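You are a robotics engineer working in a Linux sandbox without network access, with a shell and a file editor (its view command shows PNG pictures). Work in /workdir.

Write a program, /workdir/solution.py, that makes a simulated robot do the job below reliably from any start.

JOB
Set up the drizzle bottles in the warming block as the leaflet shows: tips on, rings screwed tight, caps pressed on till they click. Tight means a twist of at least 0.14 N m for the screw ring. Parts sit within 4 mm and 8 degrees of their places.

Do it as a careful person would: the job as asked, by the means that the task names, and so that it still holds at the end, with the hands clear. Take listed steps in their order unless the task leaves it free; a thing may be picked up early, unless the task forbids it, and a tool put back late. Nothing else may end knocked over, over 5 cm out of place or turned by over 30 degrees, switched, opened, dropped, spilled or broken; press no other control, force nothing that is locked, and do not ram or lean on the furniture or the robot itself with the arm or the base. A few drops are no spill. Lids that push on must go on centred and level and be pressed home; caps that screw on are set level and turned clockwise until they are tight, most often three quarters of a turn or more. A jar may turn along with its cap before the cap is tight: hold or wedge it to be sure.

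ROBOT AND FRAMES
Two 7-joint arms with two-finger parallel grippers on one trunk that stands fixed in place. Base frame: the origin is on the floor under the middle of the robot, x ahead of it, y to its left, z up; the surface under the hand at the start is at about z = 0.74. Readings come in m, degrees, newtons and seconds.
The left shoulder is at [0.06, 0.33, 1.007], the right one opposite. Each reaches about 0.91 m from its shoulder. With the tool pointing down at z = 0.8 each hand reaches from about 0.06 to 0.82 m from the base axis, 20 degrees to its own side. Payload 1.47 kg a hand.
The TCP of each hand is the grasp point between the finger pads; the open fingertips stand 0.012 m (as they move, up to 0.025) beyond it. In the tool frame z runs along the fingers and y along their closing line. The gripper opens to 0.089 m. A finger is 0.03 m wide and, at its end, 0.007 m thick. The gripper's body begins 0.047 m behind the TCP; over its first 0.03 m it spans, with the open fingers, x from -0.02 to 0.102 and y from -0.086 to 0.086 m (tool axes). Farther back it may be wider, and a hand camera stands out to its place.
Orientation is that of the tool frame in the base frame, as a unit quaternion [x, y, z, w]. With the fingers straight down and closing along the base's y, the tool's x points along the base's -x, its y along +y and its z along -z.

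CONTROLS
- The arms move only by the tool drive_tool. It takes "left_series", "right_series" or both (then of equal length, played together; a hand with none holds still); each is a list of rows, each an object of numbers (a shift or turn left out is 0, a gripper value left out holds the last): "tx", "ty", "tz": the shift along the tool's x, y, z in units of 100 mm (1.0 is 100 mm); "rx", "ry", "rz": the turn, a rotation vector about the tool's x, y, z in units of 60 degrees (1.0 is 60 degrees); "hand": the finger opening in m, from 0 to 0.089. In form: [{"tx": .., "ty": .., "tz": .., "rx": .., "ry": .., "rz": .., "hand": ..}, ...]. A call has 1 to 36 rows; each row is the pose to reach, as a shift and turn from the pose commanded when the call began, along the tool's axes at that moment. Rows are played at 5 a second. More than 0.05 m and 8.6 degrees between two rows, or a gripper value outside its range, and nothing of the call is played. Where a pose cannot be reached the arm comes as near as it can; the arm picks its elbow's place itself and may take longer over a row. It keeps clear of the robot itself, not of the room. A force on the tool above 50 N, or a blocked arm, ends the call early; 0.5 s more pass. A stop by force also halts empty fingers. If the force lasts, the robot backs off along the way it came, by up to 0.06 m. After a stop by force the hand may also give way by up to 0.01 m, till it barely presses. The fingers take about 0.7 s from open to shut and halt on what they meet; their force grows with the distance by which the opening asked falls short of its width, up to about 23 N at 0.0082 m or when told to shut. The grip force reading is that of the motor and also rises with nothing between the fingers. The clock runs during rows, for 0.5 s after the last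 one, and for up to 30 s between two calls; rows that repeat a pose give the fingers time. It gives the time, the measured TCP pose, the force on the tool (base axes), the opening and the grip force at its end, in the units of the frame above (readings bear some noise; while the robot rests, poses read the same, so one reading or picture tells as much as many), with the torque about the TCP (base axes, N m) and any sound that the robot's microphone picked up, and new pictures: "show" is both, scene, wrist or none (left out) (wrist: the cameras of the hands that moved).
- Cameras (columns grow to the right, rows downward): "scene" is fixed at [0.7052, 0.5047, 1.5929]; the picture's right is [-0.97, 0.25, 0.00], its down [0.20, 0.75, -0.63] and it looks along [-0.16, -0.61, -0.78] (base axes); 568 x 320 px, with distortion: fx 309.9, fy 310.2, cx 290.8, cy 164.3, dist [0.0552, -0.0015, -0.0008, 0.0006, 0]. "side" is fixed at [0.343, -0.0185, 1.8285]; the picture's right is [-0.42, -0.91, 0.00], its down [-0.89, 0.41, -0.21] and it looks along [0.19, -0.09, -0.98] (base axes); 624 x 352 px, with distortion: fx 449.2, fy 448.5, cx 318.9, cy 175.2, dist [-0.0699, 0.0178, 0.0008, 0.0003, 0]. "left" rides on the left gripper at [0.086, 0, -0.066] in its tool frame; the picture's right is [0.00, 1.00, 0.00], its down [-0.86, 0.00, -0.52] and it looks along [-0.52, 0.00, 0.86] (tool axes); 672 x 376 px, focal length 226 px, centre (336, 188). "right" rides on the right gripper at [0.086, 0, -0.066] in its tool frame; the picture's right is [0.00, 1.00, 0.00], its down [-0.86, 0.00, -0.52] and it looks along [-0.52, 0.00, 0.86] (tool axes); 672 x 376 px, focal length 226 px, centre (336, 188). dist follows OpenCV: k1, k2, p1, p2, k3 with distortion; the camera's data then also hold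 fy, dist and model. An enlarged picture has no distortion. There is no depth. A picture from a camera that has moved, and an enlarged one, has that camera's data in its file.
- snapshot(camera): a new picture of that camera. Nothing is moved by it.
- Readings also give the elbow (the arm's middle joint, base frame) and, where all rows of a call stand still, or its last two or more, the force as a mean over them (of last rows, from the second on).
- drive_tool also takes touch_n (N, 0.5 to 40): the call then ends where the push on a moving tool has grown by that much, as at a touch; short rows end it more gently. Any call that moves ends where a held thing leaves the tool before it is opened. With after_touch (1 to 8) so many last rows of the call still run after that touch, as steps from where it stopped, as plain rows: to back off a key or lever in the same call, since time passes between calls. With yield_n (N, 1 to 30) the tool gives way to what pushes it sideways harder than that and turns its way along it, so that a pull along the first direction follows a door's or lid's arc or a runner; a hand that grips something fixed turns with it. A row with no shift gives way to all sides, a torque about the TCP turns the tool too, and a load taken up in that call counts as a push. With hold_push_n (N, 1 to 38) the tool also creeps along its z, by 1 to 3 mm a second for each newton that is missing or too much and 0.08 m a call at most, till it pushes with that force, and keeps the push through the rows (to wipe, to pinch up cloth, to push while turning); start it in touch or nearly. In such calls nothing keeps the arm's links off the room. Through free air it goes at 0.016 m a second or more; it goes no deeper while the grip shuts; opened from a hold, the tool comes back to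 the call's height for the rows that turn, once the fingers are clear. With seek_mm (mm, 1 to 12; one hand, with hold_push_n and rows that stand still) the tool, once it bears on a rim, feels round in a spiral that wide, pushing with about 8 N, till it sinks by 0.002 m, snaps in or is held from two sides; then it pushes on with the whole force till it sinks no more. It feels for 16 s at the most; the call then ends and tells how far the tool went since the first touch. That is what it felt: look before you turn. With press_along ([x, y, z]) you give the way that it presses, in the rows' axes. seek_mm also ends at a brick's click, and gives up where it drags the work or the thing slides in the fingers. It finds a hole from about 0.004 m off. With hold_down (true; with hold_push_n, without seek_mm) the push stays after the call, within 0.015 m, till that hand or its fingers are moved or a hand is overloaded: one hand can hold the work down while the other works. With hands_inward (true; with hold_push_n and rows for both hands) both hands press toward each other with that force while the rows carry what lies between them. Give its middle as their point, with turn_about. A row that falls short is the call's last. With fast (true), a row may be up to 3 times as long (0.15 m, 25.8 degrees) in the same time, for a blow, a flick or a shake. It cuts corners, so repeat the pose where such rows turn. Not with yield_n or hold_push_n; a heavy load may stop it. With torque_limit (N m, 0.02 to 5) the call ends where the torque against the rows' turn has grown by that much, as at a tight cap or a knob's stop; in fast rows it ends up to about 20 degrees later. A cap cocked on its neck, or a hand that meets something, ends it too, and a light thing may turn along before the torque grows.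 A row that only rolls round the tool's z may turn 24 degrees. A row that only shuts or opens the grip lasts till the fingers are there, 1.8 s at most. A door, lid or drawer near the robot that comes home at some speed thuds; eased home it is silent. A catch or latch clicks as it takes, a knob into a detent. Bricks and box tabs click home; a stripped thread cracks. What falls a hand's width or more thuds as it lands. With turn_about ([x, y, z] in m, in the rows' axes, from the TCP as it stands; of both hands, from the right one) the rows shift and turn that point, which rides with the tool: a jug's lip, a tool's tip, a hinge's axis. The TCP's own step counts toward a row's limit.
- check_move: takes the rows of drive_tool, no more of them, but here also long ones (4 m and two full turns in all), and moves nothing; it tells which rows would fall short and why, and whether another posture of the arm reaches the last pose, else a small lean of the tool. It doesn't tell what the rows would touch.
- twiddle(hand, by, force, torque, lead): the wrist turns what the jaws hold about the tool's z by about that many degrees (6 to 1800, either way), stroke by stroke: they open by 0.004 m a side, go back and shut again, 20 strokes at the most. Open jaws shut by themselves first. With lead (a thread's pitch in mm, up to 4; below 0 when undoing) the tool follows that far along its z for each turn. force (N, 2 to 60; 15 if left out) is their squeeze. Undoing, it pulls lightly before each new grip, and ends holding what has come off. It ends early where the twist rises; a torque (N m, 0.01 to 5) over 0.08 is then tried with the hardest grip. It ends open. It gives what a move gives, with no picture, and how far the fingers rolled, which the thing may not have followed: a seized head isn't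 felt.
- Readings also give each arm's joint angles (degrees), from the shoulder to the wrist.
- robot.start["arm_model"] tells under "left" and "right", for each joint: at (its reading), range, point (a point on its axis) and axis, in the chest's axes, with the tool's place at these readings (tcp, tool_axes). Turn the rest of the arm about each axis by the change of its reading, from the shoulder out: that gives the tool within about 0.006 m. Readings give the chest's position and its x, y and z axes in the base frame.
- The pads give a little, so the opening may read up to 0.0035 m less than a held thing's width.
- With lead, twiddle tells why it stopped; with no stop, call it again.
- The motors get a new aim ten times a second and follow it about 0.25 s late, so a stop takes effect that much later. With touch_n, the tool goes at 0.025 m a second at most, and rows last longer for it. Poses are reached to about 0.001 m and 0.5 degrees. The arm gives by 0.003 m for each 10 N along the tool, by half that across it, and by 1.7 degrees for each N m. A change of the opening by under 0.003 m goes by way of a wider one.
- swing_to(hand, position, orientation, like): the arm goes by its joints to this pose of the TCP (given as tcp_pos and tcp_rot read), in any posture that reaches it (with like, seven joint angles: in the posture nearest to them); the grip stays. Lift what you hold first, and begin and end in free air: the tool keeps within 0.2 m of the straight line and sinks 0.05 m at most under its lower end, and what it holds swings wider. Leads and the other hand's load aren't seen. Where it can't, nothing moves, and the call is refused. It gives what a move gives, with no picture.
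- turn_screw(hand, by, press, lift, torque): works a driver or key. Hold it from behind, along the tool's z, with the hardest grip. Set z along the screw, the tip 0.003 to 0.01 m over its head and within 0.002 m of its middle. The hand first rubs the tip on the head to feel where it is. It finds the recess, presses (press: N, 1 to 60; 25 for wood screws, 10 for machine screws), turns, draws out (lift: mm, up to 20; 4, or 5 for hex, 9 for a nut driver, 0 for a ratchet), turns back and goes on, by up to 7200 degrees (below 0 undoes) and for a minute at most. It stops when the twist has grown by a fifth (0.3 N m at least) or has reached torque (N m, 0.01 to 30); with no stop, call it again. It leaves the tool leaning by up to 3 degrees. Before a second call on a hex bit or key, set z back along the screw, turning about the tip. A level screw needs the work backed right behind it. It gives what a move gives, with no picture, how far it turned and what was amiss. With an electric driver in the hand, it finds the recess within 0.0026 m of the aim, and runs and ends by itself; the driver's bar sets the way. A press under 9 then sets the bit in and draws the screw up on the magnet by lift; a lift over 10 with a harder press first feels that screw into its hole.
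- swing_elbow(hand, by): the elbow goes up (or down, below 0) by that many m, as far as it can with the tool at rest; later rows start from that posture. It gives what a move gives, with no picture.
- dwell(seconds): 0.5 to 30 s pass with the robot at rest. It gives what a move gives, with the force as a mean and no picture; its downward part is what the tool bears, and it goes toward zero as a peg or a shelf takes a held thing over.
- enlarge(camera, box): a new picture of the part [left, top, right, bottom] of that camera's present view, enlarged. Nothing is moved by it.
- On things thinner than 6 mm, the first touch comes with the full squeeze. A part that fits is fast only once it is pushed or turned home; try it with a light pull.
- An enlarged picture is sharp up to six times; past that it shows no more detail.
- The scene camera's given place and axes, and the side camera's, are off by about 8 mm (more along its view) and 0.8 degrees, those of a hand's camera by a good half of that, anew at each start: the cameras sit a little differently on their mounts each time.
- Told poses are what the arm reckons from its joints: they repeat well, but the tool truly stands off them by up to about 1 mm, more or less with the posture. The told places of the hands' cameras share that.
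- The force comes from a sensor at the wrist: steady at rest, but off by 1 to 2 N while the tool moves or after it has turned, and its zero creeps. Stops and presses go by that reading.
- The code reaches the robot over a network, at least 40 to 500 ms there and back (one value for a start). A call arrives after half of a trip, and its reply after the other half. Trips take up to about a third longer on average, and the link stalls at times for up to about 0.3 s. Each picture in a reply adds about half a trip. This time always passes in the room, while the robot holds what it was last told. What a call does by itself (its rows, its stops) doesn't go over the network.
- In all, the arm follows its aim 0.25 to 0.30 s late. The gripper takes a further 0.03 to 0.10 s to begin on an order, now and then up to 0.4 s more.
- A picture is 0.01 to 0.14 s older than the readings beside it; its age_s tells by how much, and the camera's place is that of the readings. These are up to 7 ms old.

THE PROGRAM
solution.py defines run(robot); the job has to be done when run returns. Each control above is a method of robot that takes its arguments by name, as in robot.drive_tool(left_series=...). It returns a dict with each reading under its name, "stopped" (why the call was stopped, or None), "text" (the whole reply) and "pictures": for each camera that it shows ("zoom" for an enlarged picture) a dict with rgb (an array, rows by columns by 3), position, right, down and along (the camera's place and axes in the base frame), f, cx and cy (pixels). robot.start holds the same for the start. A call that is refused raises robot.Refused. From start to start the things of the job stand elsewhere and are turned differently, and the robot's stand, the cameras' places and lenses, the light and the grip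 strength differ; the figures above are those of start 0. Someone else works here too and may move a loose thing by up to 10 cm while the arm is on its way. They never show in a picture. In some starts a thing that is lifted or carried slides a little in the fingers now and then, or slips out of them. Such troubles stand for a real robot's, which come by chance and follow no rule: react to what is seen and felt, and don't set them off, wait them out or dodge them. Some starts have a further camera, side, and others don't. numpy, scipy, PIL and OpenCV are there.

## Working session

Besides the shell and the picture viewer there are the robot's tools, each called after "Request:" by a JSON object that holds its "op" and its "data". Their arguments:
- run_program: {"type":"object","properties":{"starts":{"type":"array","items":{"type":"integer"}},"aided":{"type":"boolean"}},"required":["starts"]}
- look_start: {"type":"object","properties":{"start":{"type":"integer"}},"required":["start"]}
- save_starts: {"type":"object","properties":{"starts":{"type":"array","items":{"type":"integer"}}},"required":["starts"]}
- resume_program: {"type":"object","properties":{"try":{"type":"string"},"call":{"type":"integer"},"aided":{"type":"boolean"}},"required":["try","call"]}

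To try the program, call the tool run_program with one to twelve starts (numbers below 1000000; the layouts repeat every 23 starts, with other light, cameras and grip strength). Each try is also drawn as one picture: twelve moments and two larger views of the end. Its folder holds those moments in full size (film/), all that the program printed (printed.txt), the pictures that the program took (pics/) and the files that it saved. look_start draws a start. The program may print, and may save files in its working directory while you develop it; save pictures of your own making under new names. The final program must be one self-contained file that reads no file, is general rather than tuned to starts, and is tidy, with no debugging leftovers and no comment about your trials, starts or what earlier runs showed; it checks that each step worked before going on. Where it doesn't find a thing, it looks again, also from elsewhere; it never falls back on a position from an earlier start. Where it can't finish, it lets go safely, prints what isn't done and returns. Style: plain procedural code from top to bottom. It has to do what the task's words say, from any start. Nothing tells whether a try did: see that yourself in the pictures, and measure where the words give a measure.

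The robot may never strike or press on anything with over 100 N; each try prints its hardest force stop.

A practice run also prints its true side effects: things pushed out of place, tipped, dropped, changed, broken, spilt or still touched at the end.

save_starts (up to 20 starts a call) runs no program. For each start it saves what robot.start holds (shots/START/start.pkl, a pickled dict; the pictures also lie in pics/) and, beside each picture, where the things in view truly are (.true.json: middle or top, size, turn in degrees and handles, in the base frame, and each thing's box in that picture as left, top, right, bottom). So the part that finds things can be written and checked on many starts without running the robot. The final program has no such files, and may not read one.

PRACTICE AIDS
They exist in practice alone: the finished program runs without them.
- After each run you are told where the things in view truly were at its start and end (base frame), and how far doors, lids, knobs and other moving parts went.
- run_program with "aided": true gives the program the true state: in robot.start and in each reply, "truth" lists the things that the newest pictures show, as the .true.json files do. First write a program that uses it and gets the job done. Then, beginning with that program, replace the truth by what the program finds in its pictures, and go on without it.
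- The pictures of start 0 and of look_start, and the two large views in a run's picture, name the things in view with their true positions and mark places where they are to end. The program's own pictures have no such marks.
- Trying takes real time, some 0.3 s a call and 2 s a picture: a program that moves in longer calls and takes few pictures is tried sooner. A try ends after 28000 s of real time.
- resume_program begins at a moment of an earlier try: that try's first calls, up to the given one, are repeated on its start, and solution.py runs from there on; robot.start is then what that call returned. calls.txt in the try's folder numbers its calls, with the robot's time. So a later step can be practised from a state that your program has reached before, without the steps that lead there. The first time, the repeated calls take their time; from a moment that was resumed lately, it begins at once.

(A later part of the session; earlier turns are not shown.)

Request:
{"op": "run_program", "data": {"starts": [317,318,319,320,321,322,323,324,325,326]}}

```text
start 317: the program ran to its end; ended at 1640 s after 641 calls; force stops 0; side effects: none; picture: runs/023_start317/film.png
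truly, at the start (base frame, m): drizzle bottle middle [0.638, 0.443, 0.812], turned 5.0 degrees; piping tip middle [0.808, -0.096, 0.772], turned -113.0 degrees; drizzle bottle middle [0.828, 0.191, 0.812], turned 19.0 degrees; piping tip middle [0.741, 0.17, 0.772], turned -16.0 degrees; drizzle bottle middle [0.476, 0.363, 0.762], turned 91.0 degrees; piping tip middle [0.651, -0.329, 0.76], turned -139.0 degrees; screw ring middle [0.541, 0.093, 0.75], turned 42.0 degrees; tip cap middle [0.749, -0.12, 0.761], turned 72.0 degrees; screw ring middle [0.527, -0.068, 0.75], turned -57.0 degrees; tip cap middle [0.544, -0.006, 0.749], turned 98.0 degrees; screw ring middle [0.774, -0.284, 0.762], turned 27.0 degrees; tip cap middle [0.691, -0.104, 0.761], turned 104.0 degrees; warming block middle [0.665, 0.08, 0.78], turned -90.0 degrees; drizzle set parts board middle [0.725, 0.08, 0.746], turned -90.0 degrees
truly, at the end (base frame, m): drizzle bottle middle [0.665, 0.156, 0.826], turned 2.0 degrees; piping tip middle [0.665, 0.08, 0.899], turned -88.0 degrees; drizzle bottle middle [0.664, 0.08, 0.826], turned -89.0 degrees; piping tip middle [0.665, 0.157, 0.899], turned 74.0 degrees; drizzle bottle middle [0.664, 0.004, 0.826], turned -90.0 degrees; piping tip middle [0.664, 0.004, 0.899], turned -16.0 degrees; screw ring middle [0.665, 0.156, 0.874], turned -119.0 degrees; tip cap middle [0.665, 0.08, 0.92], turned 74.0 degrees; screw ring middle [0.664, 0.08, 0.874], turned -11.0 degrees; tip cap middle [0.665, 0.157, 0.92], turned -20.0 degrees; screw ring middle [0.664, 0.004, 0.874], turned 125.0 degrees; tip cap middle [0.664, 0.004, 0.92], turned 74.0 degrees
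Setback: a bottle has slipped
Setback: a ring has slipped
All three bottles are set up.

start 318: the program ran to its end; ended at 1240 s after 535 calls; force stops 0; side effects: none; picture: runs/023_start318/film.png
truly, at the start (base frame, m): drizzle bottle middle [0.486, 0.277, 0.812], turned -96.0 degrees; piping tip middle [0.428, -0.329, 0.76], turned -113.0 degrees; drizzle bottle middle [0.433, 0.039, 0.8], turned -63.0 degrees; piping tip middle [0.751, -0.184, 0.772], turned -131.0 degrees; drizzle bottle middle [0.646, 0.456, 0.762], turned 117.0 degrees; piping tip middle [0.448, -0.186, 0.76], turned -29.0 degrees; screw ring middle [0.745, 0.021, 0.762], turned -80.0 degrees; tip cap middle [0.492, -0.373, 0.761], turned 1.0 degrees; screw ring middle [0.508, -0.269, 0.762], turned 116.0 degrees; tip cap middle [0.66, -0.383, 0.761], turned -114.0 degrees; screw ring middle [0.646, 0.003, 0.762], turned -97.0 degrees; tip cap middle [0.431, -0.034, 0.749], turned -173.0 degrees; warming block middle [0.565, -0.02, 0.78], turned -90.0 degrees; drizzle set parts board middle [0.625, -0.02, 0.746], turned -90.0 degrees
truly, at the end (base frame, m): drizzle bottle middle [0.565, 0.056, 0.826], turned 1.0 degrees; piping tip middle [0.564, -0.019, 0.899], turned 88.0 degrees; drizzle bottle middle [0.565, -0.02, 0.826], turned -89.0 degrees; piping tip middle [0.566, -0.096, 0.899], turned -88.0 degrees; drizzle bottle middle [0.565, -0.096, 0.826], turned 0.0 degrees; piping tip middle [0.564, 0.055, 0.899], turned -60.0 degrees; screw ring middle [0.565, 0.056, 0.874], turned 117.0 degrees; tip cap middle [0.564, -0.019, 0.92], turned 31.0 degrees; screw ring middle [0.565, -0.096, 0.874], turned -64.0 degrees; tip cap middle [0.566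, -0.096, 0.92], turned 156.0 degrees; screw ring middle [0.565, -0.02, 0.874], turned 9.0 degrees; tip cap middle [0.564, 0.055, 0.92], turned -106.0 degrees; truffle middle [0.5, 0.683, 0.748], turned 36.0 degrees
Setback: the seat for a bottle doesn't look as it should
Setback: a tip wasn't grasped
All three bottles are set up.

start 319: the program ran to its end; ended at 1229 s after 519 calls; force stops 0; side effects: none; picture: runs/023_start319/film.png
truly, at the start (base frame, m): drizzle bottle middle [0.424, 0.007, 0.8], turned 78.0 degrees; piping tip middle [0.496, -0.305, 0.772], turned 93.0 degrees; drizzle bottle middle [0.706, 0.038, 0.812], turned 50.0 degrees; piping tip middle [0.758, -0.245, 0.772], turned 77.0 degrees; drizzle bottle middle [0.579, 0.17, 0.812], turned -56.0 degrees; piping tip middle [0.451, -0.377, 0.76], turned 31.0 degrees; screw ring middle [0.733, -0.361, 0.762], turned 14.0 degrees; tip cap middle [0.688, -0.406, 0.749], turned -118.0 degrees; screw ring middle [0.744, -0.082, 0.762], turned 44.0 degrees; tip cap middle [0.576, -0.412, 0.749], turned -173.0 degrees; screw ring middle [0.451, -0.118, 0.75], turned 75.0 degrees; tip cap middle [0.583, -0.295, 0.761], turned -164.0 degrees; warming block middle [0.565, -0.02, 0.78], turned -90.0 degrees; drizzle set parts board middle [0.625, -0.02, 0.746], turned -90.0 degrees
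truly, at the end (base frame, m): drizzle bottle middle [0.565, 0.056, 0.826], turned -178.0 degrees; piping tip middle [0.565, -0.021, 0.899], turned -143.0 degrees; drizzle bottle middle [0.565, -0.021, 0.826], turned -90.0 degrees; piping tip middle [0.565, 0.055, 0.899], turned -90.0 degrees; drizzle bottle middle [0.565, -0.096, 0.826], turned -179.0 degrees; piping tip middle [0.566, -0.097, 0.899], turned 2.0 degrees; screw ring middle [0.565, -0.021, 0.874], turned 45.0 degrees; tip cap middle [0.565, 0.055, 0.92], turned 141.0 degrees; screw ring middle [0.565, -0.096, 0.874], turned -103.0 degrees; tip cap middle [0.565, -0.021, 0.92], turned -23.0 degrees; screw ring middle [0.565, 0.056, 0.874], turned 2.0 degrees; tip cap middle [0.566, -0.097, 0.92], turned 164.0 degrees; truffle middle [0.5, 0.683, 0.748], turned 36.0 degrees
Setback: a bottle has slipped
Setback: the left arm stopped on its way: stopped (left hand): the held thing left the tool; the commanded pose is now the measured one
All three bottles are set up.

start 320: the program ran to its end; ended at 1475 s after 592 calls; force stops 0; side effects: none; picture: runs/023_start320/film.png
truly, at the start (base frame, m): drizzle bottle middle [0.661, 0.311, 0.812], turned -174.0 degrees; piping tip middle [0.507, -0.17, 0.76], turned 102.0 degrees; drizzle bottle middle [0.752, 0.226, 0.812], turned 87.0 degrees; piping tip middle [0.536, 0.115, 0.772], turned -34.0 degrees; drizzle bottle middle [0.555, 0.295, 0.812], turned 47.0 degrees; piping tip middle [0.528, -0.111, 0.772], turned 162.0 degrees; screw ring middle [0.501, -0.253, 0.75], turned 63.0 degrees; tip cap middle [0.715, -0.027, 0.761], turned 124.0 degrees; screw ring middle [0.77, 0.059, 0.762], turned -24.0 degrees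; tip cap middle [0.5, -0.056, 0.749], turned 90.0 degrees; screw ring middle [0.61, -0.284, 0.762], turned -176.0 degrees; tip cap middle [0.703, -0.162, 0.761], turned -35.0 degrees; warming block middle [0.615, 0.08, 0.78], turned -90.0 degrees
truly, at the end (base frame, m): drizzle bottle middle [0.615, 0.156, 0.826], turned -91.0 degrees; piping tip middle [0.615, 0.08, 0.899], turned 54.0 degrees; drizzle bottle middle [0.615, 0.08, 0.826], turned 1.0 degrees; piping tip middle [0.615, 0.004, 0.899], turned 70.0 degrees; drizzle bottle middle [0.615, 0.004, 0.826], turned 91.0 degrees; piping tip middle [0.615, 0.156, 0.899], turned -123.0 degrees; screw ring middle [0.615, 0.08, 0.874], turned 140.0 degrees; tip cap middle [0.615, 0.08, 0.92], turned 141.0 degrees; screw ring middle [0.615, 0.156, 0.874], turned -175.0 degrees; tip cap middle [0.615, 0.156, 0.92], turned 120.0 degrees; screw ring middle [0.615, 0.004, 0.874], turned 50.0 degrees; tip cap middle [0.615, 0.004, 0.92], turned 130.0 degrees
Setback: a tip wasn't grasped
Setback: a tip isn't where it was seen
All three bottles are set up.

start 321: the program ran to its end; ended at 1334 s after 524 calls; force stops 0; side effects: none; picture: runs/023_start321/film.png
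truly, at the start (base frame, m): drizzle bottle middle [0.721, -0.134, 0.812], turned -55.0 degrees; piping tip middle [0.63, 0.081, 0.772], turned -60.0 degrees; drizzle bottle middle [0.425, 0.247, 0.762], turned -103.0 degrees; piping tip middle [0.58, -0.4, 0.772], turned -79.0 degrees; drizzle bottle middle [0.699, 0.288, 0.812], turned 116.0 degrees; piping tip middle [0.49, -0.177, 0.76], turned 11.0 degrees; screw ring middle [0.774, -0.26, 0.762], turned -125.0 degrees; tip cap middle [0.753, -0.028, 0.761], turned -47.0 degrees; screw ring middle [0.76, -0.409, 0.762], turned 163.0 degrees; tip cap middle [0.727, -0.333, 0.761], turned 42.0 degrees; screw ring middle [0.513, -0.114, 0.757], turned 41.0 degrees; tip cap middle [0.488, -0.044, 0.749], turned -51.0 degrees; warming block middle [0.615, -0.07, 0.78], turned -90.0 degrees; drizzle set parts board middle [0.675, -0.07, 0.746], turned -90.0 degrees
truly, at the end (base frame, m): drizzle bottle middle [0.615, 0.006, 0.826], turned 0.0 degrees; piping tip middle [0.615, 0.005, 0.899], turned -61.0 degrees; drizzle bottle middle [0.615, -0.07, 0.826], turned 91.0 degrees; piping tip middle [0.616, -0.07, 0.899], turned -34.0 degrees; drizzle bottle middle [0.615, -0.146, 0.826], turned 91.0 degrees; piping tip middle [0.616, -0.145, 0.899], turned -151.0 degrees; screw ring middle [0.615, -0.07, 0.874], turned 116.0 degrees; tip cap middle [0.616, -0.145, 0.92], turned -92.0 degrees; screw ring middle [0.615, -0.146, 0.874], turned 134.0 degrees; tip cap middle [0.615, 0.005, 0.92], turned -138.0 degrees; screw ring middle [0.615, 0.006, 0.874], turned -21.0 degrees; tip cap middle [0.616, -0.07, 0.92], turned 174.0 degrees
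Setback: a bottle wasn't grasped
All three bottles are set up.

start 322: the program ran to its end; ended at 1334 s after 517 calls; force stops 0; side effects: none; picture: runs/023_start322/film.png
truly, at the start (base frame, m): drizzle bottle middle [0.714, -0.063, 0.812], turned -139.0 degrees; piping tip middle [0.621, -0.296, 0.772], turned -59.0 degrees; drizzle bottle middle [0.657, 0.222, 0.812], turned -175.0 degrees; piping tip middle [0.657, -0.057, 0.772], turned -174.0 degrees; drizzle bottle middle [0.433, 0.214, 0.8], turned -107.0 degrees; piping tip middle [0.643, -0.015, 0.772], turned 80.0 degrees; screw ring middle [0.465, -0.386, 0.756], turned 96.0 degrees; tip cap middle [0.652, -0.171, 0.761], turned 104.0 degrees; screw ring middle [0.441, -0.208, 0.75], turned -7.0 degrees; tip cap middle [0.442, -0.334, 0.749], turned -121.0 degrees; screw ring middle [0.522, -0.405, 0.756], turned -11.0 degrees; tip cap middle [0.496, -0.282, 0.761], turned 47.0 degrees; warming block middle [0.565, -0.02, 0.78], turned -90.0 degrees; drizzle set parts board middle [0.625, -0.02, 0.746], turned -90.0 degrees
truly, at the end (base frame, m): drizzle bottle middle [0.566, 0.057, 0.826], turned -90.0 degrees; piping tip middle [0.565, -0.02, 0.899], turned 123.0 degrees; drizzle bottle middle [0.566, -0.02, 0.826], turned 1.0 degrees; piping tip middle [0.566, 0.057, 0.899], turned 94.0 degrees; drizzle bottle middle [0.565, -0.096, 0.826], turned 91.0 degrees; piping tip middle [0.565, -0.096, 0.899], turned 79.0 degrees; screw ring middle [0.566, -0.02, 0.874], turned 44.0 degrees; tip cap middle [0.565, -0.096, 0.92], turned -91.0 degrees; screw ring middle [0.566, 0.057, 0.874], turned 173.0 degrees; tip cap middle [0.566, 0.057, 0.92], turned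 31.0 degrees; screw ring middle [0.565, -0.096, 0.874], turned 94.0 degrees; tip cap middle [0.565, -0.02, 0.92], turned -103.0 degrees; truffle middle [0.5, 0.683, 0.748], turned 36.0 degrees
Setback: a cap wasn't grasped
All three bottles are set up.

start 323: the program ran to its end; ended at 1229 s after 535 calls; force stops 0; side effects: none; picture: runs/023_start323/film.png
truly, at the start (base frame, m): drizzle bottle middle [0.495, 0.068, 0.8], turned -124.0 degrees; piping tip middle [0.623, -0.087, 0.772], turned -39.0 degrees; drizzle bottle middle [0.712, 0.49, 0.812], turned 29.0 degrees; piping tip middle [0.683, -0.076, 0.772], turned -72.0 degrees; drizzle bottle middle [0.715, 0.242, 0.812], turned -57.0 degrees; piping tip middle [0.729, -0.051, 0.772], turned -148.0 degrees; screw ring middle [0.743, 0.154, 0.762], turned 2.0 degrees; tip cap middle [0.514, -0.191, 0.749], turned 109.0 degrees; screw ring middle [0.731, 0.005, 0.762], turned -179.0 degrees; tip cap middle [0.66, -0.173, 0.761], turned -78.0 degrees; screw ring middle [0.567, -0.253, 0.757], turned 12.0 degrees; tip cap middle [0.779, -0.067, 0.761], turned -119.0 degrees; warming block middle [0.615, 0.13, 0.78], turned -90.0 degrees; drizzle set parts board middle [0.675, 0.13, 0.746], turned -90.0 degrees
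truly, at the end (base frame, m): drizzle bottle middle [0.615, 0.206, 0.826], turned 179.0 degrees; piping tip middle [0.615, 0.206, 0.899], turned -40.0 degrees; drizzle bottle middle [0.615, 0.13, 0.826], turned 0.0 degrees; piping tip middle [0.616, 0.13, 0.899], turned -62.0 degrees; drizzle bottle middle [0.615, 0.054, 0.826], turned -179.0 degrees; piping tip middle [0.616, 0.054, 0.899], turned -169.0 degrees; screw ring middle [0.615, 0.13, 0.874], turned 166.0 degrees; tip cap middle [0.616, 0.054, 0.92], turned 4.0 degrees; screw ring middle [0.615, 0.206, 0.874], turned 32.0 degrees; tip cap middle [0.615, 0.206, 0.92], turned -50.0 degrees; screw ring middle [0.615, 0.054, 0.874], turned -14.0 degrees; tip cap middle [0.616, 0.13, 0.92], turned -104.0 degrees
Setback: a ring wasn't grasped
All three bottles are set up.

start 324: the program ran to its end; ended at 1265 s after 545 calls; force stops 0; side effects: none; picture: runs/023_start324/film.png
truly, at the start (base frame, m): drizzle bottle middle [0.708, -0.026, 0.812], turned -7.0 degrees; piping tip middle [0.652, 0.235, 0.772], turned -49.0 degrees; drizzle bottle middle [0.614, 0.324, 0.812], turned 48.0 degrees; piping tip middle [0.434, -0.043, 0.748], turned 82.0 degrees; drizzle bottle middle [0.529, 0.388, 0.812], turned 50.0 degrees; piping tip middle [0.454, -0.247, 0.76], turned 6.0 degrees; screw ring middle [0.686, -0.275, 0.762], turned -58.0 degrees; tip cap middle [0.488, 0.16, 0.761], turned -94.0 degrees; screw ring middle [0.517, -0.148, 0.762], turned 60.0 degrees; tip cap middle [0.751, -0.253, 0.761], turned -129.0 degrees; screw ring middle [0.454, -0.181, 0.75], turned 83.0 degrees; tip cap middle [0.571, -0.228, 0.761], turned 132.0 degrees; warming block middle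 [0.565, 0.08, 0.78], turned -90.0 degrees; drizzle set parts board middle [0.625, 0.08, 0.746], turned -90.0 degrees
truly, at the end (base frame, m): drizzle bottle middle [0.565, 0.156, 0.826], turned 91.0 degrees; piping tip middle [0.564, 0.08, 0.899], turned -156.0 degrees; drizzle bottle middle [0.565, 0.08, 0.826], turned 2.0 degrees; piping tip middle [0.565, 0.156, 0.899], turned -147.0 degrees; drizzle bottle middle [0.565, 0.005, 0.826], turned 1.0 degrees; piping tip middle [0.565, 0.005, 0.899], turned 63.0 degrees; screw ring middle [0.565, 0.08, 0.874], turned -131.0 degrees; tip cap middle [0.565, 0.156, 0.92], turned -6.0 degrees; screw ring middle [0.565, 0.005, 0.874], turned 126.0 degrees; tip cap middle [0.565, 0.005, 0.92], turned -103.0 degrees; screw ring middle [0.565, 0.156, 0.874], turned -51.0 degrees; tip cap middle [0.564, 0.08, 0.92], turned -108.0 degrees
Setback: a tip didn't go home
Setback: a tip wasn't grasped
All three bottles are set up.

start 325: the program ran to its end; ended at 1225 s after 554 calls; force stops 0; side effects: none; picture: runs/023_start325/film.png
truly, at the start (base frame, m): drizzle bottle middle [0.764, -0.025, 0.812], turned 135.0 degrees; piping tip middle [0.474, -0.151, 0.76], turned 163.0 degrees; drizzle bottle middle [0.636, 0.402, 0.812], turned 171.0 degrees; piping tip middle [0.547, -0.065, 0.772], turned -76.0 degrees; drizzle bottle middle [0.745, 0.33, 0.812], turned 84.0 degrees; piping tip middle [0.779, -0.231, 0.772], turned 115.0 degrees; screw ring middle [0.504, 0.136, 0.75], turned -162.0 degrees; tip cap middle [0.71, -0.235, 0.761], turned 26.0 degrees; screw ring middle [0.688, -0.315, 0.75], turned 5.0 degrees; tip cap middle [0.684, 0.069, 0.761], turned 172.0 degrees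; screw ring middle [0.61, -0.232, 0.762], turned 111.0 degrees; tip cap middle [0.632, -0.158, 0.761], turned -18.0 degrees; warming block middle [0.615, 0.08, 0.78], turned -90.0 degrees; drizzle set parts board middle [0.675, 0.08, 0.746], turned -90.0 degrees
truly, at the end (base frame, m): drizzle bottle middle [0.615, 0.157, 0.826], turned -178.0 degrees; piping tip middle [0.616, 0.082, 0.899], turned -75.0 degrees; drizzle bottle middle [0.615, 0.081, 0.826], turned 91.0 degrees; piping tip middle [0.615, 0.156, 0.899], turned -89.0 degrees; drizzle bottle middle [0.615, 0.005, 0.826], turned 90.0 degrees; piping tip middle [0.615, 0.005, 0.899], turned 156.0 degrees; screw ring middle [0.615, 0.157, 0.874], turned 81.0 degrees; tip cap middle [0.616, 0.082, 0.92], turned 12.0 degrees; screw ring middle [0.615, 0.081, 0.874], turned -24.0 degrees; tip cap middle [0.615, 0.156, 0.92], turned -40.0 degrees; screw ring middle [0.615, 0.005, 0.874], turned -66.0 degrees; tip cap middle [0.615, 0.005, 0.92], turned 102.0 degrees
Setback: a tip isn't where it was seen
All three bottles are set up.

start 326: the program ran to its end; ended at 1423 s after 610 calls; force stops 0; side effects: none; picture: runs/023_start326/film.png
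truly, at the start (base frame, m): drizzle bottle middle [0.656, 0.201, 0.812], turned 25.0 degrees; piping tip middle [0.511, -0.161, 0.76], turned -35.0 degrees; drizzle bottle middle [0.646, 0.352, 0.812], turned 174.0 degrees; piping tip middle [0.803, 0.085, 0.772], turned 39.0 degrees; drizzle bottle middle [0.757, 0.332, 0.812], turned -3.0 degrees; piping tip middle [0.614, -0.293, 0.772], turned 175.0 degrees; screw ring middle [0.518, 0.115, 0.759], turned 53.0 degrees; tip cap middle [0.682, 0.023, 0.761], turned 82.0 degrees; screw ring middle [0.697, -0.269, 0.762], turned 172.0 degrees; tip cap middle [0.631, -0.388, 0.749], turned 27.0 degrees; screw ring middle [0.598, -0.132, 0.762], turned 127.0 degrees; tip cap middle [0.621, -0.248, 0.761], turned -105.0 degrees; warming block middle [0.615, 0.03, 0.78], turned -90.0 degrees
truly, at the end (base frame, m): drizzle bottle middle [0.615, 0.107, 0.826], turned 1.0 degrees; piping tip middle [0.615, 0.107, 0.899], turned 42.0 degrees; drizzle bottle middle [0.615, 0.031, 0.826], turned 90.0 degrees; piping tip middle [0.615, -0.045, 0.899], turned 27.0 degrees; drizzle bottle middle [0.615, -0.046, 0.826], turned -89.0 degrees; piping tip middle [0.615, 0.03, 0.899], turned -94.0 degrees; screw ring middle [0.615, -0.046, 0.874], turned 136.0 degrees; tip cap middle [0.615, 0.107, 0.92], turned 95.0 degrees; screw ring middle [0.615, 0.107, 0.874], turned -5.0 degrees; tip cap middle [0.615, 0.03, 0.92], turned -122.0 degrees; screw ring middle [0.615, 0.031, 0.874], turned -66.0 degrees; tip cap middle [0.615, -0.045, 0.92], turned 135.0 degrees
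Setback: a cap has slipped
Setback: the left arm stopped on its way: stopped (left hand): the held thing left the tool; the commanded pose is now the measured one
Setback: a bottle has slipped
All three bottles are set up.
```

```bash
cd /workdir/runs; ls 023_start317 023_start317/film; head -20 023_start317/calls.txt | cut -c1-250; grep -n -i "twiddle" 023_start317/calls.txt | cut -c1-300; cat 023_start317/printed.txt; ls 023_start317/pics | tail -5
```

```text
023_start317:
calls.txt
film
film.png
pics
printed.txt
solution.py

023_start317/film:
00_0s.png
01_37s.png
02_75s.png
03_172s.png
04_247s.png
05_347s.png
06_507s.png
07_699s.png
08_927s.png
09_1184s.png
10_1455s.png
11_1640s.png
1 2.4 s swing_to
2 5.0 s swing_to
3 6.3 s drive_tool
4 9.1 s swing_to
5 11.9 s swing_to
6 12.3 s enlarge
7 16.1 s swing_to
8 18.6 s swing_to
9 19.0 s enlarge
10 22.6 s swing_to
11 22.9 s enlarge
12 25.0 s swing_to
13 27.1 s swing_to
14 27.4 s enlarge
15 29.5 s swing_to
16 31.6 s swing_to
17 31.9 s enlarge
18 34.9 s swing_to
19 35.2 s enlarge
20 37.0 s swing_to
441:441 978.8 s twiddle
442:442 1040.6 s twiddle
443:443 1053.4 s twiddle
489:489 1184.2 s twiddle
490:490 1245.8 s twiddle
491:491 1259.0 s twiddle
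538:538 1393.8 s twiddle
539:539 1454.6 s twiddle
540:540 1467.4 s twiddle
Setback: a bottle has slipped
Setback: a ring has slipped
All three bottles are set up.
687_zoom.png
695_zoom.json
695_zoom.png
697_zoom.json
697_zoom.png
```

View /workdir/runs/023_start326/film.png

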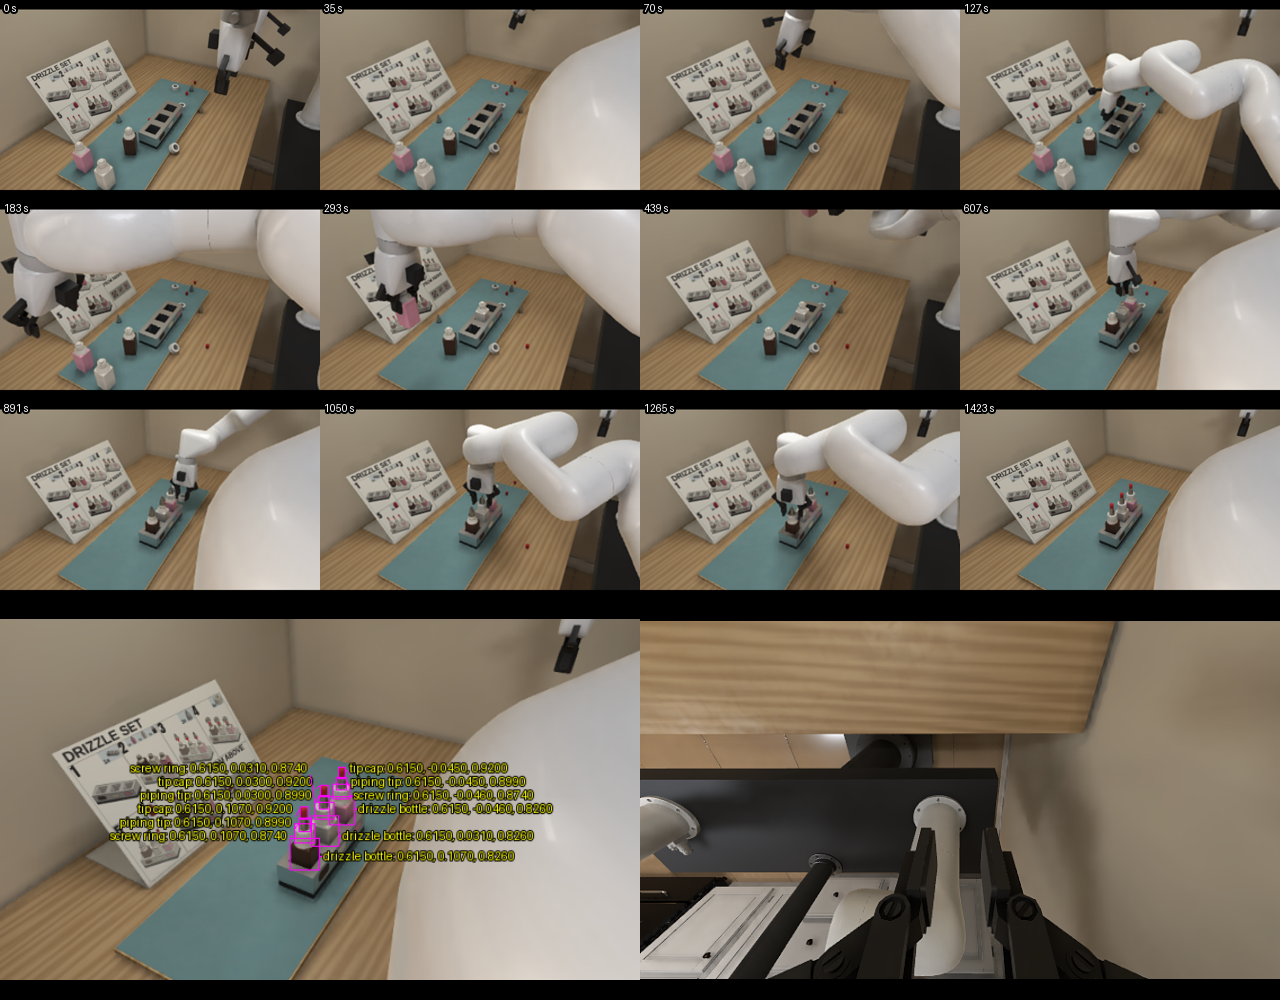

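```bash
cd /workdir/dev; python - <<'E'
import glob,cv2,numpy as np
tiles=[]
for s in range(317,327):
    im=cv2.imread(sorted(glob.glob(f'/workdir/runs/023_start{s}/film/*.png'))[-1])
    b,g,r=[im[...,k].astype(int) for k in range(3)]
    m=(r>g*2.0)&(r>b*2.0)&(r>80)
    ys,xs=np.nonzero(m)
    cx,cy=(int(np.median(xs)),int(np.median(ys))+22) if len(xs) else (im.shape[1]//2,im.shape[0]//2)
    p=cv2.copyMakeBorder(im,100,100,100,100,cv2.BORDER_CONSTANT)
    t=cv2.resize(p[cy+100-70:cy+100+70,cx+100-70:cx+100+70],(308,308),interpolation=cv2.INTER_CUBIC)
    cv2.putText(t,str(s),(4,20),0,0.7,(0,255,255),2); tiles.append(t); print(s,im.shape,len(xs))
cv2.imwrite('ends_023.png',np.vstack([np.hstack(tiles[:5]),np.hstack(tiles[5:])]))
E
for s in $(seq 317 326); do echo $s $(grep -c twiddle /workdir/runs/023_start$s/calls.txt) $(md5sum < /workdir/runs/023_start$s/solution.py); done; md5sum /workdir/solution.py
```

```text
317 (400, 640, 3) 300
318 (400, 640, 3) 113
319 (400, 640, 3) 65
320 (400, 640, 3) 326
321 (400, 640, 3) 151
322 (400, 640, 3) 315
323 (400, 640, 3) 220
324 (400, 640, 3) 227
325 (400, 640, 3) 67
326 (400, 640, 3) 315
317 9 ce5ee2bb9e83ce7341fa4395aac1d030 -
318 9 ce5ee2bb9e83ce7341fa4395aac1d030 -
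319 9 ce5ee2bb9e83ce7341fa4395aac1d030 -
320 9 ce5ee2bb9e83ce7341fa4395aac1d030 -
321 9 ce5ee2bb9e83ce7341fa4395aac1d030 -
322 9 ce5ee2bb9e83ce7341fa4395aac1d030 -
323 9 ce5ee2bb9e83ce7341fa4395aac1d030 -
324 9 ce5ee2bb9e83ce7341fa4395aac1d030 -
325 9 ce5ee2bb9e83ce7341fa4395aac1d030 -
326 9 ce5ee2bb9e83ce7341fa4395aac1d030 -
ce5ee2bb9e83ce7341fa4395aac1d030  /workdir/solution.py
```

View /workdir/dev/ends_023.png

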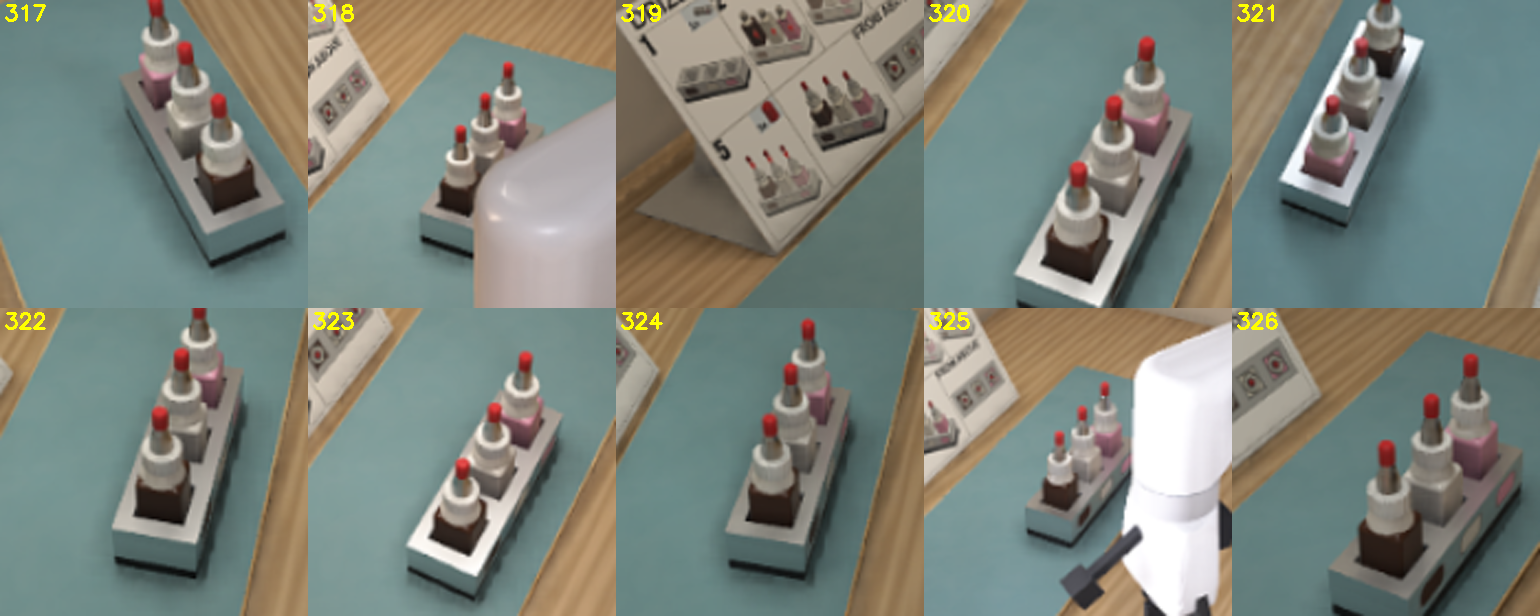

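```bash
cd /workdir/dev; python - <<'E'
import glob,cv2,numpy as np
rows=[]
for s in (319,321):
    F=sorted(glob.glob(f'/workdir/runs/023_start{s}/film/*.png'))
    rows.append(np.hstack([cv2.resize(cv2.imread(f),(800,500),interpolation=cv2.INTER_CUBIC) for f in (F[0],F[-1])]))
cv2.imwrite('v.png',np.vstack(rows))
E
```

```text
(no output)
```

View /workdir/dev/v.png

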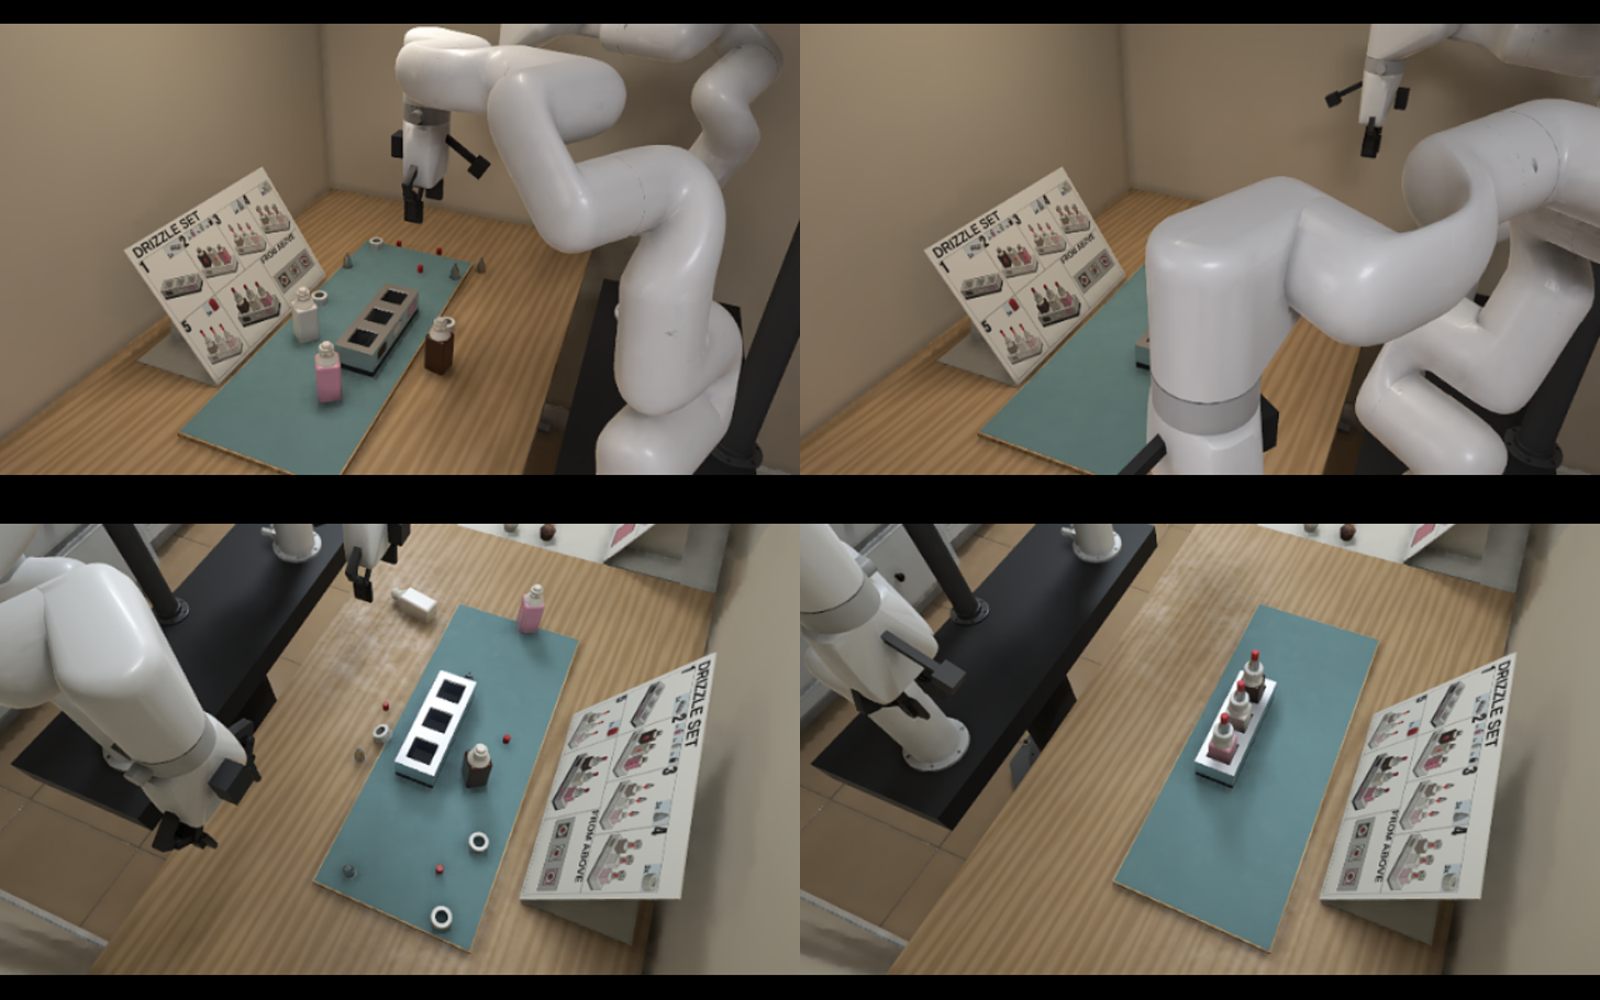

